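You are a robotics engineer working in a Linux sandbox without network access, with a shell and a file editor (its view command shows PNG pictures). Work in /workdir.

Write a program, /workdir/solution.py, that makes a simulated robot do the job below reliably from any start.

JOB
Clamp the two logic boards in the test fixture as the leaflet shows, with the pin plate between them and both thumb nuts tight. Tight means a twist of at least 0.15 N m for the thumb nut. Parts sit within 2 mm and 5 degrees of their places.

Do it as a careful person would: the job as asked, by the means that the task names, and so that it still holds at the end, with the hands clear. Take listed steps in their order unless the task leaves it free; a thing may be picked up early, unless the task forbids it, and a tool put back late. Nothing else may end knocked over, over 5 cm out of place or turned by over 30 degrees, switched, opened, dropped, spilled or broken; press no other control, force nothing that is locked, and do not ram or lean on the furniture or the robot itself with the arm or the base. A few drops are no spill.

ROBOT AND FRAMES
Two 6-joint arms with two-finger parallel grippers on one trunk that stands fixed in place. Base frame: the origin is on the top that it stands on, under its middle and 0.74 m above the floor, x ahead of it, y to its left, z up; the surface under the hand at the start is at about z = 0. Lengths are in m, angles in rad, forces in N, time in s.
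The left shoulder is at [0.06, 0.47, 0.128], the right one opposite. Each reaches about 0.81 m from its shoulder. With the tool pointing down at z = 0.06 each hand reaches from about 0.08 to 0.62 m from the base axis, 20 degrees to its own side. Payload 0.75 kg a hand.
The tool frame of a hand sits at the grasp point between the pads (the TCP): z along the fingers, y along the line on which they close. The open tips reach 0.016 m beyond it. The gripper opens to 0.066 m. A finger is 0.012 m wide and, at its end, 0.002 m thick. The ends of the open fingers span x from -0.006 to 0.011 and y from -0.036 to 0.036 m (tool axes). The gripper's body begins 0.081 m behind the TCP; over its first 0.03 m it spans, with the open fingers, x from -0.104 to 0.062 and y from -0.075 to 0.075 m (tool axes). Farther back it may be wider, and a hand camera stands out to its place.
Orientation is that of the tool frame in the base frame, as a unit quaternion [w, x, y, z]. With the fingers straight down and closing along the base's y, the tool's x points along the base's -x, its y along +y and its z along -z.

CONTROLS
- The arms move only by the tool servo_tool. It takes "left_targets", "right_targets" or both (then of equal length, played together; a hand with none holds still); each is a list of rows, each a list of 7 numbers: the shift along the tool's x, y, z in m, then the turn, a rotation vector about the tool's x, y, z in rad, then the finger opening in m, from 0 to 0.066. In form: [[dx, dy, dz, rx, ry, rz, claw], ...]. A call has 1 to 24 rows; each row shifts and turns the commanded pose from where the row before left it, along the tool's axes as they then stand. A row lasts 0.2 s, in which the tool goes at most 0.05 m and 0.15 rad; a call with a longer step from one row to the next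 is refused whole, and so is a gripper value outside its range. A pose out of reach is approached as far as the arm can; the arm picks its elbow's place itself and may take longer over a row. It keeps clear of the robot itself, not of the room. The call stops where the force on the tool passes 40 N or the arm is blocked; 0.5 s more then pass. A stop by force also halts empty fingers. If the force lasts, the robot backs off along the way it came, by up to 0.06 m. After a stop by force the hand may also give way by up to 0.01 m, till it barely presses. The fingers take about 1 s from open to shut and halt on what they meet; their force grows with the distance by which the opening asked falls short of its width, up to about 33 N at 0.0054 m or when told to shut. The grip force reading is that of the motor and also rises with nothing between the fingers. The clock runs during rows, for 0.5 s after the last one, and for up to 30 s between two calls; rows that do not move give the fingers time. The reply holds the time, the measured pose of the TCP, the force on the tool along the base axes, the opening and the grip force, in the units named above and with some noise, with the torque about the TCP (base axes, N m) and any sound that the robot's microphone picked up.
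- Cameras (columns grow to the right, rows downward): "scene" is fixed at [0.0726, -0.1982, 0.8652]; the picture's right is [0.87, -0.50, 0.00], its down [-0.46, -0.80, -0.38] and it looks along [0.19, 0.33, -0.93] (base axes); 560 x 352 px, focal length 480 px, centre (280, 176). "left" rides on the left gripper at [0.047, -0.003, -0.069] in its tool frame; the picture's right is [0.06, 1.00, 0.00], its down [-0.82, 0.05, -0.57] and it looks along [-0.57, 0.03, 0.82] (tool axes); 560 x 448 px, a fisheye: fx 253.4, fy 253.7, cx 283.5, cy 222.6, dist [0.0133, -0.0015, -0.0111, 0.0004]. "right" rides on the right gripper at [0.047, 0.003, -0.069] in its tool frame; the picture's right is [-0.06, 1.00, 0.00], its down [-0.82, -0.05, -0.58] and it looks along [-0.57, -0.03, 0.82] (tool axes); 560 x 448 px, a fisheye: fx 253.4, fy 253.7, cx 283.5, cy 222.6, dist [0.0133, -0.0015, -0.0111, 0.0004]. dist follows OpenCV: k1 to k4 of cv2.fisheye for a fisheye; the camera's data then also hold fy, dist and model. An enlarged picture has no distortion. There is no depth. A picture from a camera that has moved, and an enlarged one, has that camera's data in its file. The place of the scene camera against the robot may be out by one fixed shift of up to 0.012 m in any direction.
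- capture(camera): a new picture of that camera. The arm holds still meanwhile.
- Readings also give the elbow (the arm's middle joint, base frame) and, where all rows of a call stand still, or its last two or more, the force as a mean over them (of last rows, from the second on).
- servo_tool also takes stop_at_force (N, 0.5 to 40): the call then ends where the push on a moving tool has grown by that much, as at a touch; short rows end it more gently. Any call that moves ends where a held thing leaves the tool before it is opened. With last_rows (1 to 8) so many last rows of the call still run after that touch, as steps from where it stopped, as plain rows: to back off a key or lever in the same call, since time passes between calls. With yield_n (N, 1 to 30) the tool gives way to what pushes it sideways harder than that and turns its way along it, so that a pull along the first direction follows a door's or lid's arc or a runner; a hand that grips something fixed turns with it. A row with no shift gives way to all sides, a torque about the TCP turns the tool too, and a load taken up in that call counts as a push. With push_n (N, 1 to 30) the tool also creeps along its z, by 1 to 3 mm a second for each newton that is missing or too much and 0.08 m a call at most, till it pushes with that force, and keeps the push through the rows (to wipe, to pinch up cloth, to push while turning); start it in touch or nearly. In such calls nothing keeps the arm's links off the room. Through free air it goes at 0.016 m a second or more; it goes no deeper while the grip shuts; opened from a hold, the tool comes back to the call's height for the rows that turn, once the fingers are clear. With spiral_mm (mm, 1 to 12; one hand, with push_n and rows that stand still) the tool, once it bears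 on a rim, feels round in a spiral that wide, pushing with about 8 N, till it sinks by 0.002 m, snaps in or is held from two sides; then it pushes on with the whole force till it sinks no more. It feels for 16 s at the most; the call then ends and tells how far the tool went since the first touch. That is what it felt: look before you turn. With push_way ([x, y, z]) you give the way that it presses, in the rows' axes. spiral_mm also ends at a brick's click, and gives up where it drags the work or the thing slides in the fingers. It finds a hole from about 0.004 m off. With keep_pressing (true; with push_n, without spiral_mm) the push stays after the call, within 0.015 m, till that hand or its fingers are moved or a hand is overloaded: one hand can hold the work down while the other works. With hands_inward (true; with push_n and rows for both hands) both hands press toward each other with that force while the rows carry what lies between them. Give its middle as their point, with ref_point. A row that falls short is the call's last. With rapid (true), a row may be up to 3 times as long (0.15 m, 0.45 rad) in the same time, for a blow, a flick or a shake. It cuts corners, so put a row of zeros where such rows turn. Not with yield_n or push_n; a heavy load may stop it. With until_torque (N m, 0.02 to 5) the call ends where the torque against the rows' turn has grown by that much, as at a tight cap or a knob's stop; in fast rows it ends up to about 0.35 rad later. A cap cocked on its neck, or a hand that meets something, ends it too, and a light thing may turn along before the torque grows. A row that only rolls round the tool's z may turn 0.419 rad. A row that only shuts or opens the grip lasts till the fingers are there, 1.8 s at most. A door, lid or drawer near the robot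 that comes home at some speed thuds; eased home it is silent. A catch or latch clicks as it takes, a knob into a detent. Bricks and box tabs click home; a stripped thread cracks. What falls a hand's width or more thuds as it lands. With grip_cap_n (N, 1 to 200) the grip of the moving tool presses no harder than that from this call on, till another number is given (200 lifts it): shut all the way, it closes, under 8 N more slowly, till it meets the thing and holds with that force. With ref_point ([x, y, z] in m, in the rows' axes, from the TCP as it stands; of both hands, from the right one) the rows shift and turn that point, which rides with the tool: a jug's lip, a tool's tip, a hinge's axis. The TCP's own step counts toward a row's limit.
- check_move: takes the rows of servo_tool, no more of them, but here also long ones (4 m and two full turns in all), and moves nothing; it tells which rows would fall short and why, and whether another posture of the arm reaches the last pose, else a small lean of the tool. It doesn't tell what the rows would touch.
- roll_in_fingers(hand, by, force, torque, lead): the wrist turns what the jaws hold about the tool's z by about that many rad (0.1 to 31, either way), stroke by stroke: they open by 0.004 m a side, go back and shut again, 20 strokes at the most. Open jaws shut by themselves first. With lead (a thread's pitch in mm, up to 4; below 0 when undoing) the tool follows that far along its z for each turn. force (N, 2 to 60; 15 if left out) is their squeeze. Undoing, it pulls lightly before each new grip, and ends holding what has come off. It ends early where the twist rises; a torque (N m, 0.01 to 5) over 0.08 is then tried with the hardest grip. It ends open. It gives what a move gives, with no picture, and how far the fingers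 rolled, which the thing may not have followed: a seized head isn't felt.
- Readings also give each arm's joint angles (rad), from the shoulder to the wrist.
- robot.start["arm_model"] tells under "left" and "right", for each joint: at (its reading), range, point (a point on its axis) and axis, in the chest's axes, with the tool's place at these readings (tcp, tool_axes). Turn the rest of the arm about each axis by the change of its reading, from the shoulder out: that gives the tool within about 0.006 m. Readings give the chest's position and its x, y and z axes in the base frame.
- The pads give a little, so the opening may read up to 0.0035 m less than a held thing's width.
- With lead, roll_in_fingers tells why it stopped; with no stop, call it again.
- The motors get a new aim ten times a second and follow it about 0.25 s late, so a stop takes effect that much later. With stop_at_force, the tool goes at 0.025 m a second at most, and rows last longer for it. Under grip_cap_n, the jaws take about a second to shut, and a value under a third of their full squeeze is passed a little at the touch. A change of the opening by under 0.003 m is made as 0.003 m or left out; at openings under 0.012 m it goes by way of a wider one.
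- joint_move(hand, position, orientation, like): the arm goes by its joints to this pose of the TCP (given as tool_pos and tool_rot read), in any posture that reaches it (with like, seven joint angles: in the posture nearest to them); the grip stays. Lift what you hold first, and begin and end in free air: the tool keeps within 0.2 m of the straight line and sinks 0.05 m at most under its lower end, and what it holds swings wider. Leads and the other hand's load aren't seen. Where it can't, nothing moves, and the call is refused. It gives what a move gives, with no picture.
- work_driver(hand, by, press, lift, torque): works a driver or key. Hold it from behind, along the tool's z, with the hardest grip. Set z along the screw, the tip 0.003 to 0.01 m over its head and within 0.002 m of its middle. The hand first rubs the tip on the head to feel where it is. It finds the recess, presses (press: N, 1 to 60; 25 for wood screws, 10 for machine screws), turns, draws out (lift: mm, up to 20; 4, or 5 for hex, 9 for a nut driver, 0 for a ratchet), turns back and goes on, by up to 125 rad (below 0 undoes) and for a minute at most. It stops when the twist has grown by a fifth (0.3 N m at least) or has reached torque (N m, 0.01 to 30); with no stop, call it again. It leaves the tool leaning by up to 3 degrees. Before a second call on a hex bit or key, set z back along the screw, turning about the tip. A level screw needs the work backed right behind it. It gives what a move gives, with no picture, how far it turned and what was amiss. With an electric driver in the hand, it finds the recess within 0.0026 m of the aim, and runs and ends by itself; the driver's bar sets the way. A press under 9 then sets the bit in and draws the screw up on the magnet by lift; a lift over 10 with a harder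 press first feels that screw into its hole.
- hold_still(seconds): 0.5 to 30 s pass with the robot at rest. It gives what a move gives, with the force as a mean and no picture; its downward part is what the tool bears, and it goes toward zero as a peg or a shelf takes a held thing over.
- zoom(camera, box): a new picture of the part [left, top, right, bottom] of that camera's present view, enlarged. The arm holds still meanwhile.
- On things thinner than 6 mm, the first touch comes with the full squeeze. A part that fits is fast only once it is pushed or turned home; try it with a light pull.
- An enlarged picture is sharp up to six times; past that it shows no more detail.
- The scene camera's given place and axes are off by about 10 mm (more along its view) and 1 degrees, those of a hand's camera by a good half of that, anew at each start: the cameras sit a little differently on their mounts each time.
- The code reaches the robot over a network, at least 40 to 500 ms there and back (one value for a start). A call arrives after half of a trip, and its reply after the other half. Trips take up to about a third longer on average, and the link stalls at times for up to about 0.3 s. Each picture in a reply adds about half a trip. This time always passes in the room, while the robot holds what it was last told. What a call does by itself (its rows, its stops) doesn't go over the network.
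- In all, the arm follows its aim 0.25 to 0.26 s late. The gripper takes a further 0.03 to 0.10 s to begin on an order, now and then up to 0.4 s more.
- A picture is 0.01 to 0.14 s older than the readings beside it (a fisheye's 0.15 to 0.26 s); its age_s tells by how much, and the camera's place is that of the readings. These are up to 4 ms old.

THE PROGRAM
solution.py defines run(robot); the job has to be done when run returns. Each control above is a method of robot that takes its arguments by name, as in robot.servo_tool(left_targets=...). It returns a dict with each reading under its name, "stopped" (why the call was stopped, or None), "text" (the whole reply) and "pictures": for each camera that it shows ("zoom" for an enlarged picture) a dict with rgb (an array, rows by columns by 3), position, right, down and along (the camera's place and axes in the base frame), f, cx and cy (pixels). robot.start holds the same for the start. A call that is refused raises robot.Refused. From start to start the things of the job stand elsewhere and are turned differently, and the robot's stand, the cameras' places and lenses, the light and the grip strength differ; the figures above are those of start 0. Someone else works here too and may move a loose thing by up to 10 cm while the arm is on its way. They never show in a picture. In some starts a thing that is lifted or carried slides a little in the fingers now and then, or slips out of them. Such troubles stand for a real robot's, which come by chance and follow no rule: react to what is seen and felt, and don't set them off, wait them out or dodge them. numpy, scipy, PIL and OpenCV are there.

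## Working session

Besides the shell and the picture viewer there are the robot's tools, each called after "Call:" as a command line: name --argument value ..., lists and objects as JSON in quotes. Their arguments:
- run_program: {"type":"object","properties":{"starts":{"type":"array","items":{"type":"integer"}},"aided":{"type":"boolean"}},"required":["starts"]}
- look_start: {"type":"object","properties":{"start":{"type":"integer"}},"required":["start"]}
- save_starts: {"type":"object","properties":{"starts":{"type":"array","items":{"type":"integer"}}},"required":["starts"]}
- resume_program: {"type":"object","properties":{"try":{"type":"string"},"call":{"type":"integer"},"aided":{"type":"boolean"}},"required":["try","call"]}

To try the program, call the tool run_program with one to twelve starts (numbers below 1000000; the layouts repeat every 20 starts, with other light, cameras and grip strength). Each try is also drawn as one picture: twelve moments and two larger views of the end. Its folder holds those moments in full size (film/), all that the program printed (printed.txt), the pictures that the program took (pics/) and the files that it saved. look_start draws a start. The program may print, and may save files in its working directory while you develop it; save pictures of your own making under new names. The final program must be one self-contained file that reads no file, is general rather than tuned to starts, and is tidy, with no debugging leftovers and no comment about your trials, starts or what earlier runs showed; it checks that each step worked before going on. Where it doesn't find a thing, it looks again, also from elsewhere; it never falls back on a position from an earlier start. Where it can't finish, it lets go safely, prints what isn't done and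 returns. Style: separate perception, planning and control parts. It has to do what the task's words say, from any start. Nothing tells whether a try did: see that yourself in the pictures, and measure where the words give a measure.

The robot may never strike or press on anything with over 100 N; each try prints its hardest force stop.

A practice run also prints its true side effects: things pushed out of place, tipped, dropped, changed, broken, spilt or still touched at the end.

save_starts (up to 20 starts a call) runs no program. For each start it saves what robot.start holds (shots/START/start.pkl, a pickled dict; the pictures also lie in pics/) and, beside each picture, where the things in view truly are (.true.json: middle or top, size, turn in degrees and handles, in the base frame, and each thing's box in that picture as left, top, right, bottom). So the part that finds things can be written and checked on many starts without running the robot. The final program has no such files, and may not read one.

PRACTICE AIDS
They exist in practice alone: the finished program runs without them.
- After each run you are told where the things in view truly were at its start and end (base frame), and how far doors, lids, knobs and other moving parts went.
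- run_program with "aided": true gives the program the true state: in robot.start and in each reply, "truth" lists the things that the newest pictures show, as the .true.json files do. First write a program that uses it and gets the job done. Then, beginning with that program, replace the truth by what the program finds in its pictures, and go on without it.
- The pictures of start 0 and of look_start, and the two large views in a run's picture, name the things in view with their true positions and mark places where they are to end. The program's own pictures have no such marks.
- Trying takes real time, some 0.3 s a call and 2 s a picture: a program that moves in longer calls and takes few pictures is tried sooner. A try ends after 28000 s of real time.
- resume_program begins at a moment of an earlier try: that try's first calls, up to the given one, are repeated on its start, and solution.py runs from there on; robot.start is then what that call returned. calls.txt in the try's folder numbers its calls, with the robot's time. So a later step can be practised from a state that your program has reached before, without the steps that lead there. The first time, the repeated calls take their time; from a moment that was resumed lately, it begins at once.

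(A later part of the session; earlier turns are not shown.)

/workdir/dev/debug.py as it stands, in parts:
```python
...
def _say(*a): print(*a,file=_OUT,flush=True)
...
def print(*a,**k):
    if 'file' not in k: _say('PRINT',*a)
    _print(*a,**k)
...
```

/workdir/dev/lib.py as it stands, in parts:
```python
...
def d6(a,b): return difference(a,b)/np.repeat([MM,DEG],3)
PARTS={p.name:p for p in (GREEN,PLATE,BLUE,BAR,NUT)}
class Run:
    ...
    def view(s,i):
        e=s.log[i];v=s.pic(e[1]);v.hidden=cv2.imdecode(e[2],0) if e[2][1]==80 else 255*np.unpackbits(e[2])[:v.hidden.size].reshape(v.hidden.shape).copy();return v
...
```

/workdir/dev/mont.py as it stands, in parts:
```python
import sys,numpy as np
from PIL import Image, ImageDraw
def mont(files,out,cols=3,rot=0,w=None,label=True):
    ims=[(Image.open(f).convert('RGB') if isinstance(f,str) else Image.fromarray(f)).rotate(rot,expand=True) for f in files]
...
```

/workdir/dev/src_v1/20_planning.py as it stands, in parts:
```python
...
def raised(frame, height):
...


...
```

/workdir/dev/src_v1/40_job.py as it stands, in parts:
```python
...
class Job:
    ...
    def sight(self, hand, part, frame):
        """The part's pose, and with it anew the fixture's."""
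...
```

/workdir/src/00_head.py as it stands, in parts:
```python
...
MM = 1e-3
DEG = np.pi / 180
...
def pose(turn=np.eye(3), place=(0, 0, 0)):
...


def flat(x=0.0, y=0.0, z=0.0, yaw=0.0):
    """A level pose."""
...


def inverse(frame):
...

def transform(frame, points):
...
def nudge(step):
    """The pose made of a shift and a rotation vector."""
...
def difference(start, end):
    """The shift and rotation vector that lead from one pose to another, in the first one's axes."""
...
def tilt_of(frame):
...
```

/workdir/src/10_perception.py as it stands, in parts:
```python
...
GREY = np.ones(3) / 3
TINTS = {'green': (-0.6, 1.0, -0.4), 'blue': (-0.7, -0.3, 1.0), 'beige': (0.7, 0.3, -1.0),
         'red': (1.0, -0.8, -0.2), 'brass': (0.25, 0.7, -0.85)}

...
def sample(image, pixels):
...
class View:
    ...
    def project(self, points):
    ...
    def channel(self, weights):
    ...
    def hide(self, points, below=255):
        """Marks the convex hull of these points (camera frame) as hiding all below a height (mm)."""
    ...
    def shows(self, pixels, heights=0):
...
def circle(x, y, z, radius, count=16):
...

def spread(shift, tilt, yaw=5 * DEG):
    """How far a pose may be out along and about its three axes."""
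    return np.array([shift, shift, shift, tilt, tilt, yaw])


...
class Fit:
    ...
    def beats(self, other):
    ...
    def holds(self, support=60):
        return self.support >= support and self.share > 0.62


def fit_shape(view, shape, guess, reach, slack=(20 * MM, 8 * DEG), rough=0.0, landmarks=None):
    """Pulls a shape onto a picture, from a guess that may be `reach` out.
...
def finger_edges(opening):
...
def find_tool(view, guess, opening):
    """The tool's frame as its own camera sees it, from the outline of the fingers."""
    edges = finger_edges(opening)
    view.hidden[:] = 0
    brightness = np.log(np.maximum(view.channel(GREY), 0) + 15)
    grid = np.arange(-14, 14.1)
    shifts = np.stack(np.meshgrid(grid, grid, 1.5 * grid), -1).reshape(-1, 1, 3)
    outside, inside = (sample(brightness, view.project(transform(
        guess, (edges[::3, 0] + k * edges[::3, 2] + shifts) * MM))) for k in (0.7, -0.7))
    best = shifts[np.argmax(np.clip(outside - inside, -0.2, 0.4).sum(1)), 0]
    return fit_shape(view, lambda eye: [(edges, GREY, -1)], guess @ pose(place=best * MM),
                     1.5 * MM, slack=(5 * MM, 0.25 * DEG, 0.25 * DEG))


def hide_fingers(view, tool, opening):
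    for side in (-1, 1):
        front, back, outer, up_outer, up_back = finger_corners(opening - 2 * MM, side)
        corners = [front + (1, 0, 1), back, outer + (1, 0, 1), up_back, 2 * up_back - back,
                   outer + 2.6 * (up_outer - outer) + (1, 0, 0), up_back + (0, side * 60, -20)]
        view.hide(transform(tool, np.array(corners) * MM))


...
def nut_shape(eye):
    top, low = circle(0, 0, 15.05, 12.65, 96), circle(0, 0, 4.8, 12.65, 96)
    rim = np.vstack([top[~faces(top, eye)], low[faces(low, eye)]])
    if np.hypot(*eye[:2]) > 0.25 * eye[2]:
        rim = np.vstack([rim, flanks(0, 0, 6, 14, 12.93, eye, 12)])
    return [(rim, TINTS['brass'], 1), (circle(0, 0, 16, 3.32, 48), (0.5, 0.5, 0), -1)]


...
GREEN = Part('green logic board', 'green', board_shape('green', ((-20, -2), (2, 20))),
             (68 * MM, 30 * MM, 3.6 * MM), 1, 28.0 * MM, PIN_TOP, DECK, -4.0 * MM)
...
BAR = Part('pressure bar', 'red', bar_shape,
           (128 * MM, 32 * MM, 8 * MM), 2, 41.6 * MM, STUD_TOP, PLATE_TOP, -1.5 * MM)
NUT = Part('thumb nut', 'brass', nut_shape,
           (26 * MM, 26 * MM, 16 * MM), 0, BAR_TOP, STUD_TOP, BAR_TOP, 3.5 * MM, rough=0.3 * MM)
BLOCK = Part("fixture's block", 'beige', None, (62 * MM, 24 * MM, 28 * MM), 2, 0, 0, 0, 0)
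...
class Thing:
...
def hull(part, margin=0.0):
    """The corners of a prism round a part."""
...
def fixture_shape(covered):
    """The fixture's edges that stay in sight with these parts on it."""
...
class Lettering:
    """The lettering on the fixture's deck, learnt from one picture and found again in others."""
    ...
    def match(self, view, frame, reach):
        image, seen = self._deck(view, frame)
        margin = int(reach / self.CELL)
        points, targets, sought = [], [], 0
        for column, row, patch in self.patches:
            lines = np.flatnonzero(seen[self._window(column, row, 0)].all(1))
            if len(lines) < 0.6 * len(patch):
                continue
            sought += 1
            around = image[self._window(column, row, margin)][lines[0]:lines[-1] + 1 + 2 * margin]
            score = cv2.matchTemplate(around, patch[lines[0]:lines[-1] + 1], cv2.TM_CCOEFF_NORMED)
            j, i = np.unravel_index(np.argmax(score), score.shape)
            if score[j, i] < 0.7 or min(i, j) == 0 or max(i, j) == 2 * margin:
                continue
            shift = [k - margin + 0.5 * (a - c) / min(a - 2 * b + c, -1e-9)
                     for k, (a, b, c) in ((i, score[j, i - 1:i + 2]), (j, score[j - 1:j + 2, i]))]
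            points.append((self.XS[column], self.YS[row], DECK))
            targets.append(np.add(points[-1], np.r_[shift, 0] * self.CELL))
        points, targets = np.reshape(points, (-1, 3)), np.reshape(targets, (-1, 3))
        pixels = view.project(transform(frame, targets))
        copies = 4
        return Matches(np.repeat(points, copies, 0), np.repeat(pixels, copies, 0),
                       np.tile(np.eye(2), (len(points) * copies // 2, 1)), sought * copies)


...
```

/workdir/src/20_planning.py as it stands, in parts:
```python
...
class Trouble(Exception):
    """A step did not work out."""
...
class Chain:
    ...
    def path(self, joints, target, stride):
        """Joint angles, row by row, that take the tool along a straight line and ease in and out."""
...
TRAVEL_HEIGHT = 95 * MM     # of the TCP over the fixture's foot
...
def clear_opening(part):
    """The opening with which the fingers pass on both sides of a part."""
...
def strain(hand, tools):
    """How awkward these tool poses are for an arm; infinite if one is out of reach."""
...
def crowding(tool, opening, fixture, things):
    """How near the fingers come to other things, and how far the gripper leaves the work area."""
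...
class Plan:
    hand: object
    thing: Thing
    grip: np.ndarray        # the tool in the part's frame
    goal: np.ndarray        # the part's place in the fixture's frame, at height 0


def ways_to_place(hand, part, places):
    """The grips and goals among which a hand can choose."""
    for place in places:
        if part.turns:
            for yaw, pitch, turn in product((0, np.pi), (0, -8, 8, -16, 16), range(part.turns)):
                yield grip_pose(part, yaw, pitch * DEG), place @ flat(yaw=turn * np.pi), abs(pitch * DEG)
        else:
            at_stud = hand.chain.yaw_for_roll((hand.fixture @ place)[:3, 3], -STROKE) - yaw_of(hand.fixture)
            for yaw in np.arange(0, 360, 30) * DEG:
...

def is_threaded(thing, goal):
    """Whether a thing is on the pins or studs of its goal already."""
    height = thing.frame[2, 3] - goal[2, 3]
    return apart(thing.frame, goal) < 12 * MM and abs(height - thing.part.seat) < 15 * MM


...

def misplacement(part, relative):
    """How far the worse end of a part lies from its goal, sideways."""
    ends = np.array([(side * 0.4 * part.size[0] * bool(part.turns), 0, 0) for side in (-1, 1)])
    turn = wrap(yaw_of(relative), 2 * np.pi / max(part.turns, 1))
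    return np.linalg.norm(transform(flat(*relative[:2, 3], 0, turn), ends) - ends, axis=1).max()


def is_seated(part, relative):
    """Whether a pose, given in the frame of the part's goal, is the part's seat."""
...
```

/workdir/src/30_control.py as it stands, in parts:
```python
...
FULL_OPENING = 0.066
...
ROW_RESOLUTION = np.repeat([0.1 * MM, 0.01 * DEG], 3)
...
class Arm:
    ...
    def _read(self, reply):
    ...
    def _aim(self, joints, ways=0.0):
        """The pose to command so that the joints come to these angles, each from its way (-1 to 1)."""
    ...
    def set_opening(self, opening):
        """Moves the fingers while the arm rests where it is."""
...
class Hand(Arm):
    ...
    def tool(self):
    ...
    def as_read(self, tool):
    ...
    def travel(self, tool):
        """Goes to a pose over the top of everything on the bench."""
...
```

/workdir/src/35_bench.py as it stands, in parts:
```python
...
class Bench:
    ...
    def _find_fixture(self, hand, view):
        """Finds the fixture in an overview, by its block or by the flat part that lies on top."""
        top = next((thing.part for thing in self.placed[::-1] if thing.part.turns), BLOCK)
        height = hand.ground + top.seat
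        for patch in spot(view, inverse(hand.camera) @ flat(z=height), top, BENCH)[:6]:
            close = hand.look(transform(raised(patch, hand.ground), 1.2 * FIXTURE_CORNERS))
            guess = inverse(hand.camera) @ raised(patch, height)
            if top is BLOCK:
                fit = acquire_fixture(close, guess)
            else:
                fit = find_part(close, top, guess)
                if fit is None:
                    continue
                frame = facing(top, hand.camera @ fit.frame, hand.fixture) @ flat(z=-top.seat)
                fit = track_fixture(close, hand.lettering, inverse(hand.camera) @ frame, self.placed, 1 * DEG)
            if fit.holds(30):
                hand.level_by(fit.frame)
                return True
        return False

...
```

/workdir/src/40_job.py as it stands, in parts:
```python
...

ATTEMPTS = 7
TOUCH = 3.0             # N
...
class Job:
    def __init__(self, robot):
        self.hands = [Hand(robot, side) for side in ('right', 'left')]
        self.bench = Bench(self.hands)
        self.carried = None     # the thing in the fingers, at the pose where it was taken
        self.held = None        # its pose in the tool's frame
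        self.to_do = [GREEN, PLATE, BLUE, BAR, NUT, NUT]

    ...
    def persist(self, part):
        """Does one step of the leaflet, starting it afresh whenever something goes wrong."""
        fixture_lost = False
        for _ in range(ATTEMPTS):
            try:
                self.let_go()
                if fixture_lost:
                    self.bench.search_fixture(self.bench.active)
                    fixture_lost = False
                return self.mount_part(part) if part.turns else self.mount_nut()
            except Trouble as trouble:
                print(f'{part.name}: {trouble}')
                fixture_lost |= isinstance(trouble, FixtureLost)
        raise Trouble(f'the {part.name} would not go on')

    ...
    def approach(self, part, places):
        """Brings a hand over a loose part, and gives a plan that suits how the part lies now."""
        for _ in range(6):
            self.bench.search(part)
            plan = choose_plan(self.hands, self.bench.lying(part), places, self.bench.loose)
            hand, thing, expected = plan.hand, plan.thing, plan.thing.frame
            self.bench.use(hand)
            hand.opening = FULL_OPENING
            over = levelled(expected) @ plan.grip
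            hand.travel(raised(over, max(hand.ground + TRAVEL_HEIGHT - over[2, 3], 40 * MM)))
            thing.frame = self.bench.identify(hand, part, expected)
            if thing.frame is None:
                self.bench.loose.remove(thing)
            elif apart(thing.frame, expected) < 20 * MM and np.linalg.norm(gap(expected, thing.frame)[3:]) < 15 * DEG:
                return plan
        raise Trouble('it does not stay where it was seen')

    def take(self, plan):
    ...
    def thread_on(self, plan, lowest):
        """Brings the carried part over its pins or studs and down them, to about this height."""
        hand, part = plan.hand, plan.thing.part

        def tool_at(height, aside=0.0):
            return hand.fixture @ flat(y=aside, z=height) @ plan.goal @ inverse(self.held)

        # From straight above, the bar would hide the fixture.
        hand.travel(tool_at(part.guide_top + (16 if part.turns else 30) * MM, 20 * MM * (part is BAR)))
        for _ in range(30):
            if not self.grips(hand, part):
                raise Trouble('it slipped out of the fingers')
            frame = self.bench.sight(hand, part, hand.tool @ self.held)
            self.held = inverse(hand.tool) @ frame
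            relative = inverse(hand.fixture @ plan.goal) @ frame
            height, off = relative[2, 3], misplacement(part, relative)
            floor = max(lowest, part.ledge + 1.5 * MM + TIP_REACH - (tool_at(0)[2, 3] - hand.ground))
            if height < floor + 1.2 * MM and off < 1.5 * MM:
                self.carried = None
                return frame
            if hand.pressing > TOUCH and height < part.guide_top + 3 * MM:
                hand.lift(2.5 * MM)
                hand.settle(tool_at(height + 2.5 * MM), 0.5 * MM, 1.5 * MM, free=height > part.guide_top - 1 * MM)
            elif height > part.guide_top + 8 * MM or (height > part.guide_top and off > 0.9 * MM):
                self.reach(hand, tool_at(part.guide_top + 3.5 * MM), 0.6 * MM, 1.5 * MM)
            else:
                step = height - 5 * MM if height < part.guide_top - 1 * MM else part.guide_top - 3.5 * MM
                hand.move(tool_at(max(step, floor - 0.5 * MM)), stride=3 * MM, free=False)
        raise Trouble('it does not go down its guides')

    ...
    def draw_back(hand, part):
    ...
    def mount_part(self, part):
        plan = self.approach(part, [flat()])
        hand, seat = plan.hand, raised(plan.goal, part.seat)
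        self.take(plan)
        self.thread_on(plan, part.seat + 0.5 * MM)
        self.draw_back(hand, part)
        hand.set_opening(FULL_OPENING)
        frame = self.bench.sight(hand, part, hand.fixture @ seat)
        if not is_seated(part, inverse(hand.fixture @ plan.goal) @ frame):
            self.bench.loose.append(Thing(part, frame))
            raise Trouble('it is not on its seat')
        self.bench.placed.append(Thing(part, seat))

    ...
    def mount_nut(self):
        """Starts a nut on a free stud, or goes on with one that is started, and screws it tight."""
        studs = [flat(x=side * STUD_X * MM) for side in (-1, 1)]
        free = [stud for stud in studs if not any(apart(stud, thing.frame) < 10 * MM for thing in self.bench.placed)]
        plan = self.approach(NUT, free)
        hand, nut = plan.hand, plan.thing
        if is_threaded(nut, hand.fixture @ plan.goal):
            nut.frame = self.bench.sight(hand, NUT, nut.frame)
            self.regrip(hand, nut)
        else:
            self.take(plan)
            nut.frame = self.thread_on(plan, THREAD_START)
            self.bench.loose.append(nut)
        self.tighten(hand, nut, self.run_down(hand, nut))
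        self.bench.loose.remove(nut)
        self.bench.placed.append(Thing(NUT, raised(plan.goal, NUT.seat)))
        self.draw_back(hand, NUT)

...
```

```bash
cd /workdir && python3 - <<'EOF'
import re
p='src/10_perception.py';s=open(p).read()
s=s.replace("'brass': (0.25, 0.7, -0.85)}","'brass': (0.05, 0.85, -0.85)}")
s=s.replace("(circle(0, 0, 16, 3.32, 48), (0.5, 0.5, 0), -1)]","(circle(0, 0, 16, 3.32, 48), (0.1, 0.9, 0), -1)]")
s=s.replace("self.share > 0.62","self.share > 0.56")
s=s.replace('''def spread(shift, tilt, yaw=5 * DEG):''','''def best_shift(view, frame, groups, xs, ys, zs):
    """The pose, shifted by one of these steps (mm), in which a shape's edges show the most contrast."""
    shifts = np.stack(np.meshgrid(xs, ys, zs), -1).reshape(-1, 1, 3)
    score = np.zeros(len(shifts))
    for edge, weights, sign in groups:
        edge = edge[::len(edge) // 60 + 1]
        outside, inside = (view.project(transform(frame, (edge[:, 0] + k * edge[:, 2] + shifts) * MM))
                           for k in (0.7, -0.7))
        step = sample(view.channel(weights), inside) - sample(view.channel(weights), outside)
        step = step * sign if sign else np.abs(step)
        score += (np.clip(step, -10, 25) * (view.shows(outside) & view.shows(inside))).sum(1)
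    return frame @ pose(place=shifts[np.argmax(score), 0] * MM)


def spread(shift, tilt, yaw=5 * DEG):''')
open(p,'w').write(s)
EOF
cat > dev/tfstat.py <<'EOF'
exec(open('/workdir/dev/lib.py').read())
import time
old_track=track_fixture
if os.path.exists('dev/tf_new.py'): exec(open('dev/tf_new.py').read())
rng=np.random.default_rng(0)
step=int(sys.argv[1]);amp=float(sys.argv[2])
n=0;bad={'old':0,'new':0};wrong={'old':0,'new':0};T={'old':0,'new':0}
for name in sys.argv[3:]:
    r=Run(name)
    for i,e in enumerate(r.log):
        if e[0]!='track_fixture' or (i%step and e[5][2]>.62): continue
        patches,guess,placed,tilt=e[3]
        L=Lettering.__new__(Lettering);L.patches=patches
        placed=[Thing(PARTS[a],f) for a,f in placed]
        ok=e[5][2]>.62
        ref=e[5][0] if ok else guess
        g=ref@nudge(np.r_[rng.uniform(-1,1,3)*[6,6,4]*MM,rng.normal(size=2)*.5*DEG,rng.uniform(-1.5,1.5)*DEG]*amp) if ok else guess
        out={}
        for k,f in (('old',old_track),('new',track_fixture)):
            t=time.time();fit=f(r.view(i),L,g,placed,max(tilt,1*DEG*amp) if ok else tilt);T[k]+=time.time()-t;out[k]=fit
            c=np.array([(-52,0,55),(52,0,55)])*MM
            err=np.linalg.norm(transform(inverse(ref)@fit.frame,c)-c,axis=1).min()/MM
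            out[k]=(fit,err)
            bad[k]+=not fit.holds(25);wrong[k]+=ok and fit.holds(25) and err>1.5
        n+=1;fit,err=out['new']
        if not ok or not fit.holds(25) or err>1.5: print(name,i,e[6][-20:],len(placed),'was',e[5][1],round(e[5][2],2),'now',fit.support,round(fit.share,2),d6(ref,fit.frame))
print(n,'bad',bad,'wrong',wrong,{k:v/n for k,v in T.items()})
EOF
cat > dev/tf_new.py <<'EOF'
def placed_edges(thing, eye):
    local = transform(inverse(thing.frame), eye * MM) / MM
    groups = []
    for edge, weights, sign in thing.part.shape(local):
        edge = edge @ thing.frame[:3, :3].T
        edge[:, 0] += thing.frame[:3, 3] / MM
        groups.append((edge, weights, sign))
    return groups

def track_fixture(view, lettering, guess, placed, tilt):
    shape = fixture_shape([thing.part for thing in placed])
    eye = inverse(guess)[:3, 3] / MM
    top = [thing for thing in placed if thing.part.turns][-1:]
    groups = shape(eye) + [g for thing in top for g in placed_edges(thing, eye)]
    steps = np.arange(-9, 9.1)
    frame = best_shift(view, guess, groups, steps, steps, (0, -2.5, 2.5, -5, 5))
    for thing in placed:
        top = thing.frame[2, 3] + thing.part.size[2]
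        view.hide(transform(frame @ thing.frame, hull(thing.part, 1 * MM)), top / MM)
    letters = lettering.match(view, frame, 3.5 * MM)
    return fit_shape(view, shape, frame, 2 * MM, (6 * MM, tilt), landmarks=letters)
EOF
time python3 dev/tfstat.py 1 1 024_start11 024_start12 024_start13 024_start16 024_start17
```

```text
024_start11 42 thread_on/sight 1 was 143 0.96 now 40 0.27 [ 1.38  1.63  2.87  1.15 -1.2  -0.82]
024_start11 67 thread_on/sight 3 was 63 0.93 now 33 0.49 [ 0.58  1.21  5.97  0.56 -0.29 -0.31]
024_start12 74 thread_on/sight 3 was 75 0.99 now 23 0.49 [ 0.29  2.71  5.64  0.6  -0.52  1.27]
024_start12 78 thread_on/sight 3 was 73 0.96 now 15 0.2 [ 0.59  3.36  7.09  0.04 -0.18  1.24]
024_start13 76 thread_on/sight 3 was 75 0.99 now 32 0.42 [ 1.2   0.68  5.22 -0.34 -0.5  -0.3 ]
024_start13 114 thread_on/sight 5 was 23 0.43 now 24 0.44 [-0.18  1.11  0.26 -0.01  0.05 -0.24]
024_start13 121 thread_on/sight 5 was 7 0.13 now 48 0.89 [ 1.23  2.16 -0.07  0.05  0.08 -0.9 ]
024_start13 128 thread_on/sight 5 was 6 0.11 now 55 0.89 [ 2.04  2.51 -0.41  0.46 -0.29 -0.86]
024_start13 143 thread_on/sight 5 was 5 0.09 now 48 0.89 [ 1.31  2.3  -0.15  0.26  0.02 -0.86]
024_start16 46 thread_on/sight 1 was 154 0.95 now 58 0.37 [ 0.3  -1.15  0.15  1.36  0.21 -1.42]
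024_start16 75 thread_on/sight 3 was 77 0.96 now 22 0.26 [-0.82  2.8   3.65  1.05  0.03  1.64]
024_start17 39 thread_on/sight 1 was 28 0.28 now 97 0.94 [ 1.43 -0.23  0.45 -0.03 -0.08 -0.22]
024_start17 48 thread_on/sight 1 was 11 0.1 now 121 0.97 [ 2.37 -3.83 -0.2   0.24 -0.75 -0.62]
024_start17 57 thread_on/sight 1 was 12 0.11 now 125 0.98 [ 2.26 -4.23 -0.08  0.12 -0.69 -0.64]
024_start17 66 thread_on/sight 1 was 9 0.08 now 123 0.96 [ 2.37 -3.89 -0.29  0.23 -0.58 -0.67]
024_start17 75 thread_on/sight 1 was 14 0.13 now 124 0.97 [ 2.42 -3.4   0.92  0.21 -0.62 -0.62]
024_start17 84 thread_on/sight 1 was 11 0.12 now 119 0.96 [ 2.13 -3.93 -0.16  0.06 -0.6  -0.71]
024_start17 93 thread_on/sight 1 was 11 0.1 now 121 0.97 [ 2.37 -4.25  0.16  0.13 -0.74 -0.53]
149 bad {'old': 22, 'new': 8} wrong {'old': np.int64(0), 'new': np.int64(0)} {'old': 0.05283342591868151, 'new': 0.09375861987171558}
real	0m22.222s
user	0m22.456s
sys	0m0.364s
```

```bash
cd /workdir && cat > dev/tf_new.py <<'EOF'
def placed_edges(thing, eye):
    local = transform(inverse(thing.frame), eye * MM) / MM
    groups = []
    for edge, weights, sign in thing.part.shape(local):
        edge = edge @ thing.frame[:3, :3].T
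        edge[:, 0] += thing.frame[:3, 3] / MM
        groups.append((edge, weights, sign))
    return groups

def track_fixture(view, lettering, guess, placed, tilt):
    shape = fixture_shape([thing.part for thing in placed])
    eye = inverse(guess)[:3, 3] / MM
    top = [thing for thing in placed if thing.part.turns][-1:]
    groups = shape(eye) + [g for thing in top for g in placed_edges(thing, eye)]
    steps = np.arange(-9, 9.1)
    hidden, best = view.hidden, None
    for yaw, rise in product((0, 1.5, -1.5), (0, 3, -3)):
        view.hidden = hidden
        frame = best_shift(view, guess @ flat(z=rise * MM, yaw=yaw * DEG), groups, steps, steps, 0)
        for thing in placed:
            top = thing.frame[2, 3] + thing.part.size[2]
            view.hide(transform(frame @ thing.frame, hull(thing.part, 1 * MM)), top / MM)
        for reach in (2.5, 1.2):
            letters = lettering.match(view, frame, 1.5 * reach * MM)
            fit = fit_shape(view, shape, frame, reach * MM, (6 * MM, tilt), landmarks=letters)
            frame = fit.frame
        best = fit if fit.beats(best) else best
        if best.holds(25) and best.share > 0.85:
            break
    return best
EOF
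time python3 dev/tfstat.py 1 1 024_start11 024_start12 024_start13 024_start16 024_start17
```

```text
024_start13 114 thread_on/sight 5 was 23 0.43 now 50 0.93 [ 0.37  2.56  0.06 -0.    0.03  1.13]
024_start13 121 thread_on/sight 5 was 7 0.13 now 48 0.89 [ 1.23  2.16 -0.07  0.03  0.09 -0.9 ]
024_start13 128 thread_on/sight 5 was 6 0.11 now 51 0.88 [ 2.03  2.51 -0.43  0.49 -0.29 -0.86]
024_start13 143 thread_on/sight 5 was 5 0.09 now 48 0.89 [ 1.32  2.31 -0.16  0.3   0.   -0.86]
024_start17 39 thread_on/sight 1 was 28 0.28 now 97 0.94 [ 1.44 -0.23  0.45 -0.03 -0.09 -0.22]
024_start17 48 thread_on/sight 1 was 11 0.1 now 100 0.96 [ 2.37 -3.84 -0.21  0.24 -0.75 -0.61]
024_start17 57 thread_on/sight 1 was 12 0.11 now 125 0.98 [ 2.26 -4.23 -0.08  0.12 -0.7  -0.64]
024_start17 66 thread_on/sight 1 was 9 0.08 now 91 0.95 [ 2.38 -3.91 -0.29  0.23 -0.59 -0.66]
024_start17 75 thread_on/sight 1 was 14 0.13 now 120 0.97 [ 2.43 -3.41  0.92  0.21 -0.63 -0.62]
024_start17 84 thread_on/sight 1 was 11 0.12 now 115 0.96 [ 2.14 -3.94 -0.17  0.06 -0.6  -0.71]
024_start17 93 thread_on/sight 1 was 11 0.1 now 89 0.96 [ 2.38 -4.26  0.14  0.12 -0.75 -0.52]
149 bad {'old': 22, 'new': 0} wrong {'old': np.int64(0), 'new': np.int64(0)} {'old': 0.05115308857604161, 'new': 0.07903648702890281}
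real	0m19.744s
user	0m20.056s
sys	0m0.409s
```

```bash
cd /workdir && python3 - <<'EOF'
p='src/10_perception.py';s=open(p).read()
a=s.index('def track_fixture(')
s=s[:a]+'''def topmost(placed):
    """The flat part that lies uppermost in the fixture, or None."""
    return next((thing.part for thing in placed[::-1] if thing.part.turns), None)


def track_fixture(view, lettering, guess, placed, tilt):
    """The fixture with these things on it, from a pose that is right to some millimetres and about this tilt."""
    shape, top = fixture_shape([thing.part for thing in placed]), topmost(placed)
    eye = inverse(guess)[:3, 3] / MM
    groups = shape(eye)
    if top is not None:
        seat = np.array([(0, 0, top.seat / MM), (0, 0, 0), (0, 0, 0)])
        groups += [(edge + seat, *look) for edge, *look in top.shape(eye - seat[0])]
    hidden, best, steps = view.hidden, None, np.arange(-9, 9.1)
    for yaw, rise in product((0, 1.5, -1.5), (0, 3, -3)):
        view.hidden = hidden
        frame = best_shift(view, guess @ flat(z=rise * MM, yaw=yaw * DEG), groups, steps, steps, 0)
        for thing in placed:
            height = thing.frame[2, 3] + thing.part.size[2]
            view.hide(transform(frame @ thing.frame, hull(thing.part, 1 * MM)), height / MM)
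        for reach in (2.5 * MM, 1.2 * MM):
            fit = fit_shape(view, shape, frame, reach, (6 * MM, tilt), landmarks=lettering.match(view, frame, reach))
            frame = fit.frame
        best = fit if fit.beats(best) else best
        if best.holds(25) and best.share > 0.85:
            break
    return best
'''
s=s.replace("margin = int(reach / self.CELL)","margin = int(1.5 * reach / self.CELL)")
open(p,'w').write(s)
p='src/35_bench.py';s=open(p).read()
s=s.replace("top = next((thing.part for thing in self.placed[::-1] if thing.part.turns), BLOCK)","top = topmost(self.placed) or BLOCK")
open(p,'w').write(s)
EOF
rm dev/tf_new.py; python3 dev/tfstat.py 1 1.3 024_start11 024_start12 024_start13 024_start16 024_start17 | tail -12
cat > dev/toolstat.py <<'EOF'
exec(open('/workdir/dev/lib.py').read())
def find_tool2(view, guess, opening):
    groups = [(finger_edges(opening), GREY, -1)]
    view.hidden[:] = 0
    steps = np.arange(-14, 14.1)
    return fit_shape(view, lambda eye: groups, best_shift(view, guess, groups, steps, steps, 1.5 * steps),
                     1.5 * MM, slack=(5 * MM, 0.25 * DEG, 0.25 * DEG))
import time
for name in sys.argv[1:]:
    r=Run(os.path.basename(name))
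    for i,e in enumerate(r.log):
        if e[0]=='find_tool':
            t=time.time();f=find_tool2(r.view(i),*e[3]);print(name[-10:],e[5][1],round(e[5][2],2),f.support,round(f.share,2),d6(e[5][0],f.frame)[:3],round(time.time()-t,2))
EOF
python3 dev/toolstat.py runs/017* runs/019* runs/023* runs/024* | column -c 200; grep -h -B3 -A2 "left the tool" runs/*/trace.txt | grep -v "^  #" | cut -c1-230 | head -40
```

```text
024_start13 114 thread_on/sight 5 was 23 0.43 now 50 0.93 [ 0.37  2.56  0.06 -0.    0.03  1.13]
024_start13 121 thread_on/sight 5 was 7 0.13 now 48 0.89 [ 1.23  2.16 -0.07  0.03  0.09 -0.9 ]
024_start13 128 thread_on/sight 5 was 6 0.11 now 51 0.88 [ 2.03  2.51 -0.43  0.49 -0.29 -0.86]
024_start13 143 thread_on/sight 5 was 5 0.09 now 48 0.89 [ 1.32  2.31 -0.16  0.3   0.   -0.86]
024_start17 39 thread_on/sight 1 was 28 0.28 now 97 0.94 [ 1.44 -0.23  0.45 -0.03 -0.09 -0.22]
024_start17 48 thread_on/sight 1 was 11 0.1 now 100 0.96 [ 2.37 -3.84 -0.21  0.24 -0.75 -0.61]
024_start17 57 thread_on/sight 1 was 12 0.11 now 125 0.98 [ 2.26 -4.23 -0.08  0.12 -0.7  -0.64]
024_start17 66 thread_on/sight 1 was 9 0.08 now 91 0.95 [ 2.38 -3.91 -0.29  0.23 -0.59 -0.66]
024_start17 75 thread_on/sight 1 was 14 0.13 now 120 0.97 [ 2.43 -3.41  0.92  0.21 -0.63 -0.62]
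024_start17 84 thread_on/sight 1 was 11 0.12 now 115 0.96 [ 2.14 -3.94 -0.17  0.06 -0.6  -0.71]
024_start17 93 thread_on/sight 1 was 11 0.1 now 89 0.96 [ 2.38 -4.26  0.14  0.12 -0.75 -0.52]
149 bad {'old': 0, 'new': 0} wrong {'old': np.int64(0), 'new': np.int64(0)} {'old': 0.08678242504196679, 'new': 0.08676509889180228}
[312] roll 0.10 t=400.6 q6=-0.507 cmd6=-0.489 pos=[212.1 -88.2  79.7] F=[-2.5, -10.2, 1.9] M=[-0.27, 0.01, 0.02] mz=-0.029 w=22.5 g=28.1 stop=None
[313] roll 0.10 t=402.0 q6=-0.416 cmd6=-0.389 pos=[212.3 -88.6  79.9] F=[-2.7, -13.6, 4.3] M=[-0.23, 0.16, 0.11] mz=-0.127 w=21.6 g=28.1 stop=None
[314] roll 0.10 t=403.4 q6=-0.322 cmd6=-0.289 pos=[211.7 -89.6  79.9] F=[-2.9, -11.8, 3.7] M=[-0.25, 0.13, 0.18] mz=-0.195 w=20.9 g=28.0 stop=None
[315]  TEXT ['stopped in row 4 (right hand): the held thing left the tool; the commanded pose is now the measured one']
[315] roll 0.10 t=405.3 q6=-0.206 cmd6=-0.206 pos=[216.  -92.5  80.3] F=[-0.6, 0.0, 2.5] M=[0.03, 0.0, 0.02] mz=-0.019 w=0.0 g=22.4 stop=stopped in row 4 (right hand): the held thing left the tool; the commanded pose is now the me
[316] roll 0.10 t=406.7 q6=-0.110 cmd6=-0.106 pos=[215.9 -92.6  80.4] F=[-1.5, -0.9, 0.7] M=[0.03, -0.03, 0.02] mz=-0.017 w=0.0 g=22.0 stop=None
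[317] roll 0.10 t=408.1 q6=-0.009 cmd6=-0.006 pos=[215.6 -92.7  80.4] F=[-0.6, -2.6, -0.2] M=[0.05, -0.04, 0.03] mz=-0.025 w=0.0 g=21.5 stop=None
--
   TRUTH [('ure bar', [0.206, -0.03, 0.052], -92.0), ('umb nut', [0.287, 0.009, 0.014], 124.0), ('umb nut', [0.203, -0.082, 0.063], 175.0), ('fixture', [0.205, -0.03, 0.035], -92.0)]
[382] roll 0.04 t=476.6 q6=2.421 cmd6=2.442 pos=[205.2 -78.2  71.9] F=[0.0, 7.5, -0.6] M=[0.08, 0.03, 0.15] mz=-0.148 w=20.2 g=28.1 stop=None
   TRUTH [('ure bar', [0.206, -0.03, 0.052], -93.0), ('umb nut', [0.287, 0.009, 0.014], 124.0), ('umb nut', [0.203, -0.082, 0.063], 175.0), ('fixture', [0.206, -0.03, 0.035], -92.0)]
[384]  TEXT ['stopped in row 4 (right hand): the held thing left the tool; the commanded pose is now the measured one']
[384] roll 0.04 t=478.8 q6=2.485 cmd6=2.485 pos=[201.2 -75.3  72.9] F=[-0.9, -0.3, 0.0] M=[-0.04, -0.01, 0.02] mz=-0.021 w=0.0 g=19.4 stop=stopped in row 4 (right hand): the held thing left the tool; the commanded pose is now the 
   TRUTH [('ure bar', [0.205, -0.035, 0.052], -92.0), ('umb nut', [0.287, 0.009, 0.014], 124.0), ('umb nut', [0.203, -0.086, 0.063], 176.0), ('fixture', [0.205, -0.034, 0.035], -92.0)]
[387] r opening (0.04,) -> 40.0 g 0.0
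--
[229] l take/lift step [ 0.  0. 15.] miss [-0.2  0.1 -0.3] F [-0.4  1.2 -2. ] p -2.8 w 31.4
  -- pressure bar in fixture [-172.8   62.7    8.2] tilt [0.5 0.1] | in hand [ 3.6  0.1 28.3]
[231]  TEXT ['stopped in row 1 (left hand): the held thing left the tool; the commanded pose is now the measured one']
[231] l thread_on/travel/rise step [ 0.   0.  58.5] miss [  0.2  -0.2 -58.1] F [ 0.6 -0.5 -1.8] p -2.6 w 0.0
PRINT pressure bar: the left arm stopped in row 1 (left hand): the held thing left the tool; the commanded pose is now the measured one
[232] l run/let_go/rise step [ 0.   0.  58.1] miss [ 0.8 -2.1  4.7] F [ 0.3 -0.8 -1. ] p -1.8 w 0.0
[234] l approach/search/vantages/travel step [-11.  -90.5 184. ] miss [0.  0.2 0.8] F [-2.2  2.9 -2.3] p -3.1 w 65.9
--
[245] l take/lift step [ 0.  0. 15.] miss [-0.6  0.4 -1.1] F [ 0.  -0.9 -3.2] p -3.9 w 31.0
  -- pressure bar in fixture [-173.3   62.5   22.3] tilt [ 0.3 -0. ] | in hand [ 3.4  0.1 12.9]
[247]  TEXT ['stopped in row 6 (left hand): the held thing left the tool; the commanded pose is now the measured one']
[247] l thread_on/travel/rise step [ 0.   0.  59.9] miss [-0.7  0.9  0. ] F [ 0.1 -0.8 -2. ] p -2.7 w 0.0
PRINT pressure bar: the left arm stopped in row 6 (left hand): the held thing left the tool; the commanded pose is now the measured one
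PRINT Gave up: the pressure bar would not go on. Not done: pressure bar, thumb nut, thumb nut
[249] l clear_hands/use/travel step [ 70.7 136.  148.9] miss [-1.   0.4  0.3] F [-0.8  0.  -1.8] p -2.5 w 0.0
--
[344] r take/lift step [ 0.  0. 15.] miss [-0.3  0.1 -1.5] F [ 0.1  0.  -2.5] p -3.4 w 26.0
  -- thumb nut in fixture [ 48.9 106.8  11. ] tilt [-1.   0.6] | in hand [-0.1 -0.1 18.7]
[346]  TEXT ['stopped in row 1 (right hand): the held thing left the tool; the commanded pose is now the measured one']
[346] r thread_on/travel/rise step [ 0.   0.  65.3] miss [  0.9   0.4 -58.7] F [-1.1 -1.  -0.9] p -1.8 w 0.0
PRINT thumb nut: the right arm stopped in row 1 (right hand): the held thing left the tool; the commanded pose is now the measured one
[347] r run/let_go/rise step [ 0.   0.  58.7] miss [1.2 1.6 8.7] F [ 0.9 -0.6 -1.7] p -2.6 w 0.0
[350] r approach/search/vantages/travel step [-62.3 -27.1 178.6] miss [-1.   0.4 -0.9] F [-0.9 -0.9 -1.3] p -2.2 w 66.0bash: column: command not found
Exception ignored on flushing sys.stdout:
BrokenPipeError: [Errno 32] Broken pipe
```

```bash
cd /workdir && python3 dev/toolstat.py runs/017* runs/019* runs/023* runs/024* 2>&1 | paste - - | cut -c1-200
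```

```text
017_start0 104 0.96 104 0.96 [-0.  0. -0.] 0.23	017_start0 108 1.0 108 1.0 [0. 0. 0.] 0.22
17_start14 108 1.0 108 1.0 [0. 0. 0.] 0.23	17_start14 108 1.0 108 1.0 [0. 0. 0.] 0.22
19_start15 100 0.93 100 0.93 [0. 0. 0.] 0.2	19_start15 106 0.98 106 0.98 [0. 0. 0.] 0.21
019_start4 108 1.0 108 1.0 [ 0.  0. -0.] 0.22	019_start4 108 1.0 108 1.0 [ 0. -0.  0.] 0.22
019_start5 108 1.0 108 1.0 [0. 0. 0.] 0.22	019_start5 108 1.0 108 1.0 [0. 0. 0.] 0.22
019_start8 108 1.0 108 1.0 [0. 0. 0.] 0.22	019_start8 108 1.0 108 1.0 [0. 0. 0.] 0.21
23_start10 108 1.0 108 1.0 [-0.  0.  0.] 0.21	23_start10 105 0.97 105 0.97 [-0. -0.  0.] 0.21
23_start11 108 1.0 108 1.0 [0. 0. 0.] 0.21	23_start11 107 0.99 107 0.99 [ 0. -0.  0.] 0.21
023_start5 108 1.0 108 1.0 [0. 0. 0.] 0.25	023_start5 108 1.0 108 1.0 [0. 0. 0.] 0.21
023_start6 107 0.99 107 0.99 [-0.  0.  0.] 0.22	023_start6 105 0.97 105 0.97 [0. 0. 0.] 0.21
023_start7 108 1.0 108 1.0 [0. 0. 0.] 0.21	023_start7 104 0.96 104 0.96 [0. 0. 0.] 0.21
023_start9 108 1.0 108 1.0 [-0.  0.  0.] 0.21	023_start9 108 1.0 108 1.0 [0. 0. 0.] 0.21
24_start11 108 1.0 108 1.0 [0. 0. 0.] 0.21	24_start11 107 0.99 107 0.99 [-0. -0.  0.] 0.21
24_start12 108 1.0 108 1.0 [ 0. -0. -0.] 0.21	24_start12 108 1.0 108 1.0 [ 0.  0. -0.] 0.2
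24_start12 96 0.89 96 0.89 [-0.    0.    0.01] 0.2	24_start13 100 0.93 100 0.93 [0. 0. 0.] 0.22
24_start13 106 0.98 106 0.98 [0. 0. 0.] 0.21	24_start16 108 1.0 108 1.0 [0. 0. 0.] 0.21
24_start16 108 1.0 108 1.0 [0. 0. 0.] 0.21	24_start17 108 1.0 108 1.0 [-0.  0. -0.] 0.21
24_start17 108 1.0 108 1.0 [0. 0. 0.] 0.21	
```

```bash
cd /workdir && python3 - <<'EOF'
p='src/10_perception.py';s=open(p).read()
a=s.index("    edges = finger_edges(opening)\n    view.hidden[:] = 0");b=s.index("def hide_fingers")
s=s[:a]+'''    groups, steps = [(finger_edges(opening), GREY, -1)], np.arange(-14, 14.1)
    view.hidden[:] = 0
    return fit_shape(view, lambda eye: groups, best_shift(view, guess, groups, steps, steps, 1.5 * steps),
                     1.5 * MM, slack=(5 * MM, 0.25 * DEG, 0.25 * DEG))


'''+s[b:]
open(p,'w').write(s)

p='src/20_planning.py';s=open(p).read()
s=s.replace('''    goal: np.ndarray        # the part's place in the fixture's frame, at height 0

''','''    goal: np.ndarray        # the part's place in the fixture's frame, at height 0

    def repeats(self, other):
        """Whether both plans bring the same hand to the fixture in the same way."""
        return self.hand is other.hand and np.allclose(self.goal @ self.grip, other.goal @ other.grip, atol=0.03)

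    def from_goal(self, frame):
        """A pose of the hand's map, in the frame of the goal."""
        return inverse(self.hand.fixture @ self.goal) @ frame

''')
a=s.index("def is_threaded");b=s.index("def misplacement")
s=s[:a]+'''def is_threaded(part, relative):
    """Whether a pose, given in the frame of the part's goal, is on the pins or studs."""
    return (np.hypot(*relative[:2, 3]) < 10 * MM and tilt_of(relative) < 15 * DEG
            and part.seat - 8 * MM < relative[2, 3] < part.guide_top + 8 * MM)


def choose_plan(hands, choices, places, things, failed):
    """The easiest way to bring one of these things to one of these places. One that is there goes first."""
    best, least = None, np.inf
    for hand, thing in product(hands, choices):
        part, others = thing.part, [other for other in things if other is not thing]
        for grip, goal, cost in ways_to_place(hand, part, places):
            plan = Plan(hand, thing, grip, goal)
            cost += 0.06 * sum(map(plan.repeats, failed)) ** 2
            if not is_threaded(part, plan.from_goal(thing.frame)):
                cost += 10 + crowding(thing.frame @ grip, clear_opening(part), hand.fixture, others)
            if cost < least:
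                tools = [thing.frame @ grip, hand.fixture @ raised(goal, part.seat) @ grip]
                tools += [raised(tool, hand.ground + TRAVEL_HEIGHT - tool[2, 3]) for tool in tools]
                cost += strain(hand, tools)
            if cost < least:
                best, least = plan, cost
    if best is None:
        raise Trouble(f'neither hand can bring the {choices[0].part.name} to its place')
    return best


'''+s[b:]
open(p,'w').write(s)

p='src/40_job.py';s=open(p).read()
s=s.replace("ATTEMPTS = 7","ATTEMPTS = 12")
s=s.replace('''        self.to_do = [GREEN''','''        self.tried = []         # the plans that were begun for the present step
        self.to_do = [GREEN''')
s=s.replace('''        fixture_lost = False
        for _ in range(ATTEMPTS):''','''        self.tried, fixture_lost = [], False
        for _ in range(ATTEMPTS):''')
s=s.replace("places, self.bench.loose)","places, self.bench.loose, self.tried)")
s=s.replace('''< 15 * DEG:
                return plan''','''< 15 * DEG:
                self.tried.append(plan)
                return plan''')
s=s.replace("relative = inverse(hand.fixture @ plan.goal) @ frame","relative = plan.from_goal(frame)")
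s=s.replace('''        self.take(plan)
        self.thread_on(plan, part.seat + 0.5 * MM)
        self.draw_back(hand, part)
        hand.set_opening(FULL_OPENING)
        frame = self.bench.sight(hand, part, hand.fixture @ seat)
        if not is_seated(part, inverse(hand.fixture @ plan.goal) @ frame):
''','''        if is_seated(part, plan.from_goal(plan.thing.frame)):
            self.bench.loose.remove(plan.thing)
        else:
            self.take(plan)
            self.thread_on(plan, part.seat + 0.5 * MM)
            self.draw_back(hand, part)
            hand.set_opening(FULL_OPENING)
        frame = self.bench.sight(hand, part, hand.fixture @ seat)
        if not is_seated(part, plan.from_goal(frame)):
''')
s=s.replace("if is_threaded(nut, hand.fixture @ plan.goal):","if is_threaded(NUT, plan.from_goal(nut.frame)):")
open(p,'w').write(s)
EOF
cat > dev/inject.py <<'EOF'
# ---- development: lets each part fall once ----
_PHASES=('top','mid')
_DROPPED=set()
_thread_on=Job.thread_on
def _thread_on2(s,plan,lowest):
    hand,part=plan.hand,plan.thing.part
    key=len(s.to_do)
    if key in _DROPPED: return _thread_on(s,plan,lowest)
    _DROPPED.add(key)
    rng=np.random.default_rng(int(abs(s.hands[0].robot.start['left_tool_pos'][0])*1e4)+key)
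    phase=rng.choice(_PHASES);_say('INJECT',part.name,phase)
    def at(h,dx=0,dy=0): return hand.fixture@flat(dx,dy,h)@plan.goal@inverse(s.held)
    if phase=='top': hand.rise()
    elif phase=='mid':
        hand.rise();t=at(part.guide_top+16*MM);t=raised(t,max(hand.ground+TRAVEL_HEIGHT-t[2,3],0))
        steps=hand.chain.path(hand.joints,hand.as_read(t),25*MM);k=max(1,int(len(steps)*rng.uniform(.15,.8)))
        rows=[];c=hand.command
        for j,q in enumerate(steps):
            st=np.round(difference(c,hand._aim(q))/ROW_RESOLUTION)*ROW_RESOLUTION;c=c@nudge(st);rows.append([*st.tolist(),0 if j<k else part.size[1]+8*MM])
        hand._read(hand.robot.servo_tool(**{hand.side+'_targets':rows[:24]}));hand.command=hand.reading;hand.command_known=False
    elif phase=='over': hand.travel(at(part.guide_top+(16 if part.turns else 30)*MM,0,20*MM*(part is BAR)))
    elif phase=='low': hand.travel(at(part.guide_top+6*MM))
    hand.set_opening(part.size[1]+8*MM);hand.robot.hold_still(seconds=1);hand.set_opening(0)
    raise Trouble('INJECTED drop '+phase)
Job.thread_on=_thread_on2
EOF
dev/build.sh dev/debug.py dev/inject.py && echo ok
```

```text
ok
```

Call:
run_program --starts '[13,17,18]'

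```text
start 13: the program ran to its end; ended at 234 s after 169 calls; force stops 0; side effects: none; picture: runs/025_start13/film.png
truly, at the start (base frame, m): green logic board middle [0.185, 0.175, 0.016], turned -104.0 degrees; pin plate middle [0.172, -0.12, 0.017], turned -69.0 degrees; blue logic board middle [0.272, -0.125, 0.016], turned -12.0 degrees; pressure bar middle [0.27, 0.195, 0.018], turned -81.0 degrees; thumb nut middle [0.3, 0.06, 0.014], turned 90.0 degrees; thumb nut middle [0.316, 0.001, 0.014], turned -115.0 degrees; test fixture leaflet middle [0.486, 0.057, 0.133], turned -94.0 degrees; test fixture middle [0.205, 0.025, 0.035], turned -90.0 degrees; grey job board middle [0.23, 0.025, 0.007], turned -90.0 degrees
truly, at the end (base frame, m): green logic board middle [0.206, 0.023, 0.036], turned -90.0 degrees; pin plate middle [0.18, -0.1, 0.016], turned -69.0 degrees; blue logic board middle [0.272, -0.125, 0.016], turned -12.0 degrees; pressure bar middle [0.27, 0.195, 0.018], turned -81.0 degrees; thumb nut middle [0.3, 0.06, 0.014], turned 90.0 degrees; thumb nut middle [0.316, 0.001, 0.014], turned -115.0 degrees; pencil middle [0.553, -0.369, 0.089], turned -29.0 degrees; pen middle [0.556, -0.4, 0.075], turned 29.0 degrees; marker pen middle [0.583, -0.368, 0.072], turned 17.0 degrees; pen middle [0.579, -0.413, 0.075], turned 91.0 degrees; pen middle [0.605, -0.371, 0.075], turned -152.0 degrees; pencil middle [0.608, -0.4, 0.089], turned 150.0 degrees; pen pot middle [0.581, -0.385, 0.049], turned -90.0 degrees; test fixture leaflet middle [0.486, 0.057, 0.133], turned -94.0 degrees; duct tape middle [0.55, -0.51, 0.024], turned -90.0 degrees; tissue box middle [0.55, 0.555, 0.085], turned -82.0 degrees
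green logic board: INJECTED drop mid
green logic board: lost sight of the green logic board
pin plate: INJECTED drop mid
pin plate: something is in the way
pin plate: something is in the way
pin plate: something is in the way
pin plate: something is in the way
pin plate: a pose is out of reach
pin plate: a pose is out of reach
pin plate: a pose is out of reach
pin plate: a pose is out of reach
pin plate: a pose is out of reach
pin plate: a pose is out of reach
pin plate: a pose is out of reach
Gave up: the pin plate would not go on. Not done: pin plate, blue logic board, pressure bar, thumb nut, thumb nut

start 17: the program ran to its end; ended at 775 s after 627 calls; force stops 0; side effects: none; picture: runs/025_start17/film.png
truly, at the start (base frame, m): green logic board middle [0.235, 0.175, 0.016], turned -104.0 degrees; pin plate middle [0.222, -0.12, 0.017], turned -69.0 degrees; blue logic board middle [0.322, -0.125, 0.016], turned -12.0 degrees; pressure bar middle [0.32, 0.195, 0.018], turned -81.0 degrees; thumb nut middle [0.35, 0.06, 0.014], turned 90.0 degrees; thumb nut middle [0.337, -0.025, 0.014], turned 129.0 degrees; test fixture middle [0.255, 0.025, 0.035], turned -90.0 degrees; test fixture leaflet middle [0.543, -0.015, 0.133], turned -84.0 degrees; grey job board middle [0.28, 0.025, 0.007], turned -90.0 degrees; pencil middle [0.603, -0.369, 0.089], turned -29.0 degrees; pen middle [0.606, -0.4, 0.075], turned 29.0 degrees; marker pen middle [0.633, -0.368, 0.072], turned 17.0 degrees; pen middle [0.655, -0.371, 0.075], turned -152.0 degrees
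truly, at the end (base frame, m): pin plate middle [0.254, 0.025, 0.041], turned -90.0 degrees; blue logic board middle [0.254, 0.025, 0.045], turned -90.0 degrees; pressure bar middle [0.254, 0.026, 0.051], turned -91.0 degrees; thumb nut middle [0.255, 0.077, 0.063], turned -46.0 degrees; thumb nut middle [0.254, -0.027, 0.063], turned 180.0 degrees; pencil middle [0.603, -0.369, 0.089], turned -29.0 degrees; pen middle [0.606, -0.4, 0.075], turned 29.0 degrees; marker pen middle [0.633, -0.368, 0.072], turned 17.0 degrees; pen middle [0.629, -0.413, 0.075], turned 91.0 degrees; pen middle [0.655, -0.371, 0.075], turned -152.0 degrees; pencil middle [0.658, -0.4, 0.089], turned 150.0 degrees; pen pot middle [0.631, -0.385, 0.049], turned -90.0 degrees; test fixture middle [0.254, 0.025, 0.035], turned -90.0 degrees; duct tape middle [0.6, -0.51, 0.024], turned -90.0 degrees; grey job board middle [0.28, 0.025, 0.007], turned -90.0 degrees; tissue box middle [0.6, 0.555, 0.085], turned -82.0 degrees
green logic board: INJECTED drop top
pin plate: INJECTED drop top
blue logic board: INJECTED drop top
pressure bar: INJECTED drop mid
thumb nut: INJECTED drop top
thumb nut: INJECTED drop mid
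Done: the boards are clamped and both thumb nuts are tight.

start 18: the program ran to its end; ended at 407 s after 271 calls; force stops 0; side effects: none; picture: runs/025_start18/film.png
truly, at the start (base frame, m): green logic board middle [0.135, 0.175, 0.016], turned -104.0 degrees; pin plate middle [0.122, -0.12, 0.017], turned -69.0 degrees; blue logic board middle [0.222, -0.125, 0.016], turned -12.0 degrees; pressure bar middle [0.22, 0.195, 0.018], turned -81.0 degrees; thumb nut middle [0.262, 0.053, 0.014], turned 110.0 degrees; thumb nut middle [0.25, -0.01, 0.014], turned 90.0 degrees; test fixture leaflet middle [0.441, 0.043, 0.133], turned -96.0 degrees; test fixture middle [0.155, 0.025, 0.035], turned -90.0 degrees; grey job board middle [0.18, 0.025, 0.007], turned -90.0 degrees; pen middle [0.506, -0.4, 0.075], turned 29.0 degrees
truly, at the end (base frame, m): pin plate middle [0.155, 0.025, 0.041], turned -90.0 degrees; blue logic board middle [0.155, 0.025, 0.045], turned -90.0 degrees; pressure bar middle [0.196, 0.118, 0.02], turned -71.0 degrees; thumb nut middle [0.262, 0.053, 0.014], turned 110.0 degrees; thumb nut middle [0.25, -0.01, 0.014], turned 90.0 degrees; pencil middle [0.503, -0.369, 0.089], turned -29.0 degrees; pen middle [0.506, -0.4, 0.075], turned 29.0 degrees; marker pen middle [0.533, -0.368, 0.072], turned 17.0 degrees; pen middle [0.529, -0.413, 0.075], turned 91.0 degrees; pen middle [0.555, -0.371, 0.075], turned -152.0 degrees; pencil middle [0.558, -0.4, 0.089], turned 150.0 degrees; pen pot middle [0.531, -0.385, 0.049], turned -90.0 degrees; test fixture leaflet middle [0.478, 0.102, 0.133], turned -90.0 degrees; tissue box middle [0.5, 0.555, 0.085], turned -82.0 degrees; duct tape middle [0.5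, -0.51, 0.024], turned -90.0 degrees; grey job board middle [0.18, 0.025, 0.007], turned -90.0 degrees
green logic board: INJECTED drop mid
pin plate: INJECTED drop mid
blue logic board: INJECTED drop top
pressure bar: INJECTED drop mid
pressure bar: a pose is out of reach
pressure bar: a pose is out of reach
pressure bar: a pose is out of reach
pressure bar: neither hand can bring the pressure bar to its place
pressure bar: neither hand can bring the pressure bar to its place
pressure bar: neither hand can bring the pressure bar to its place
pressure bar: neither hand can bring the pressure bar to its place
pressure bar: neither hand can bring the pressure bar to its place
pressure bar: neither hand can bring the pressure bar to its place
pressure bar: neither hand can bring the pressure bar to its place
pressure bar: neither hand can bring the pressure bar to its place
Gave up: the pressure bar would not go on. Not done: pressure bar, thumb nut, thumb nut
```

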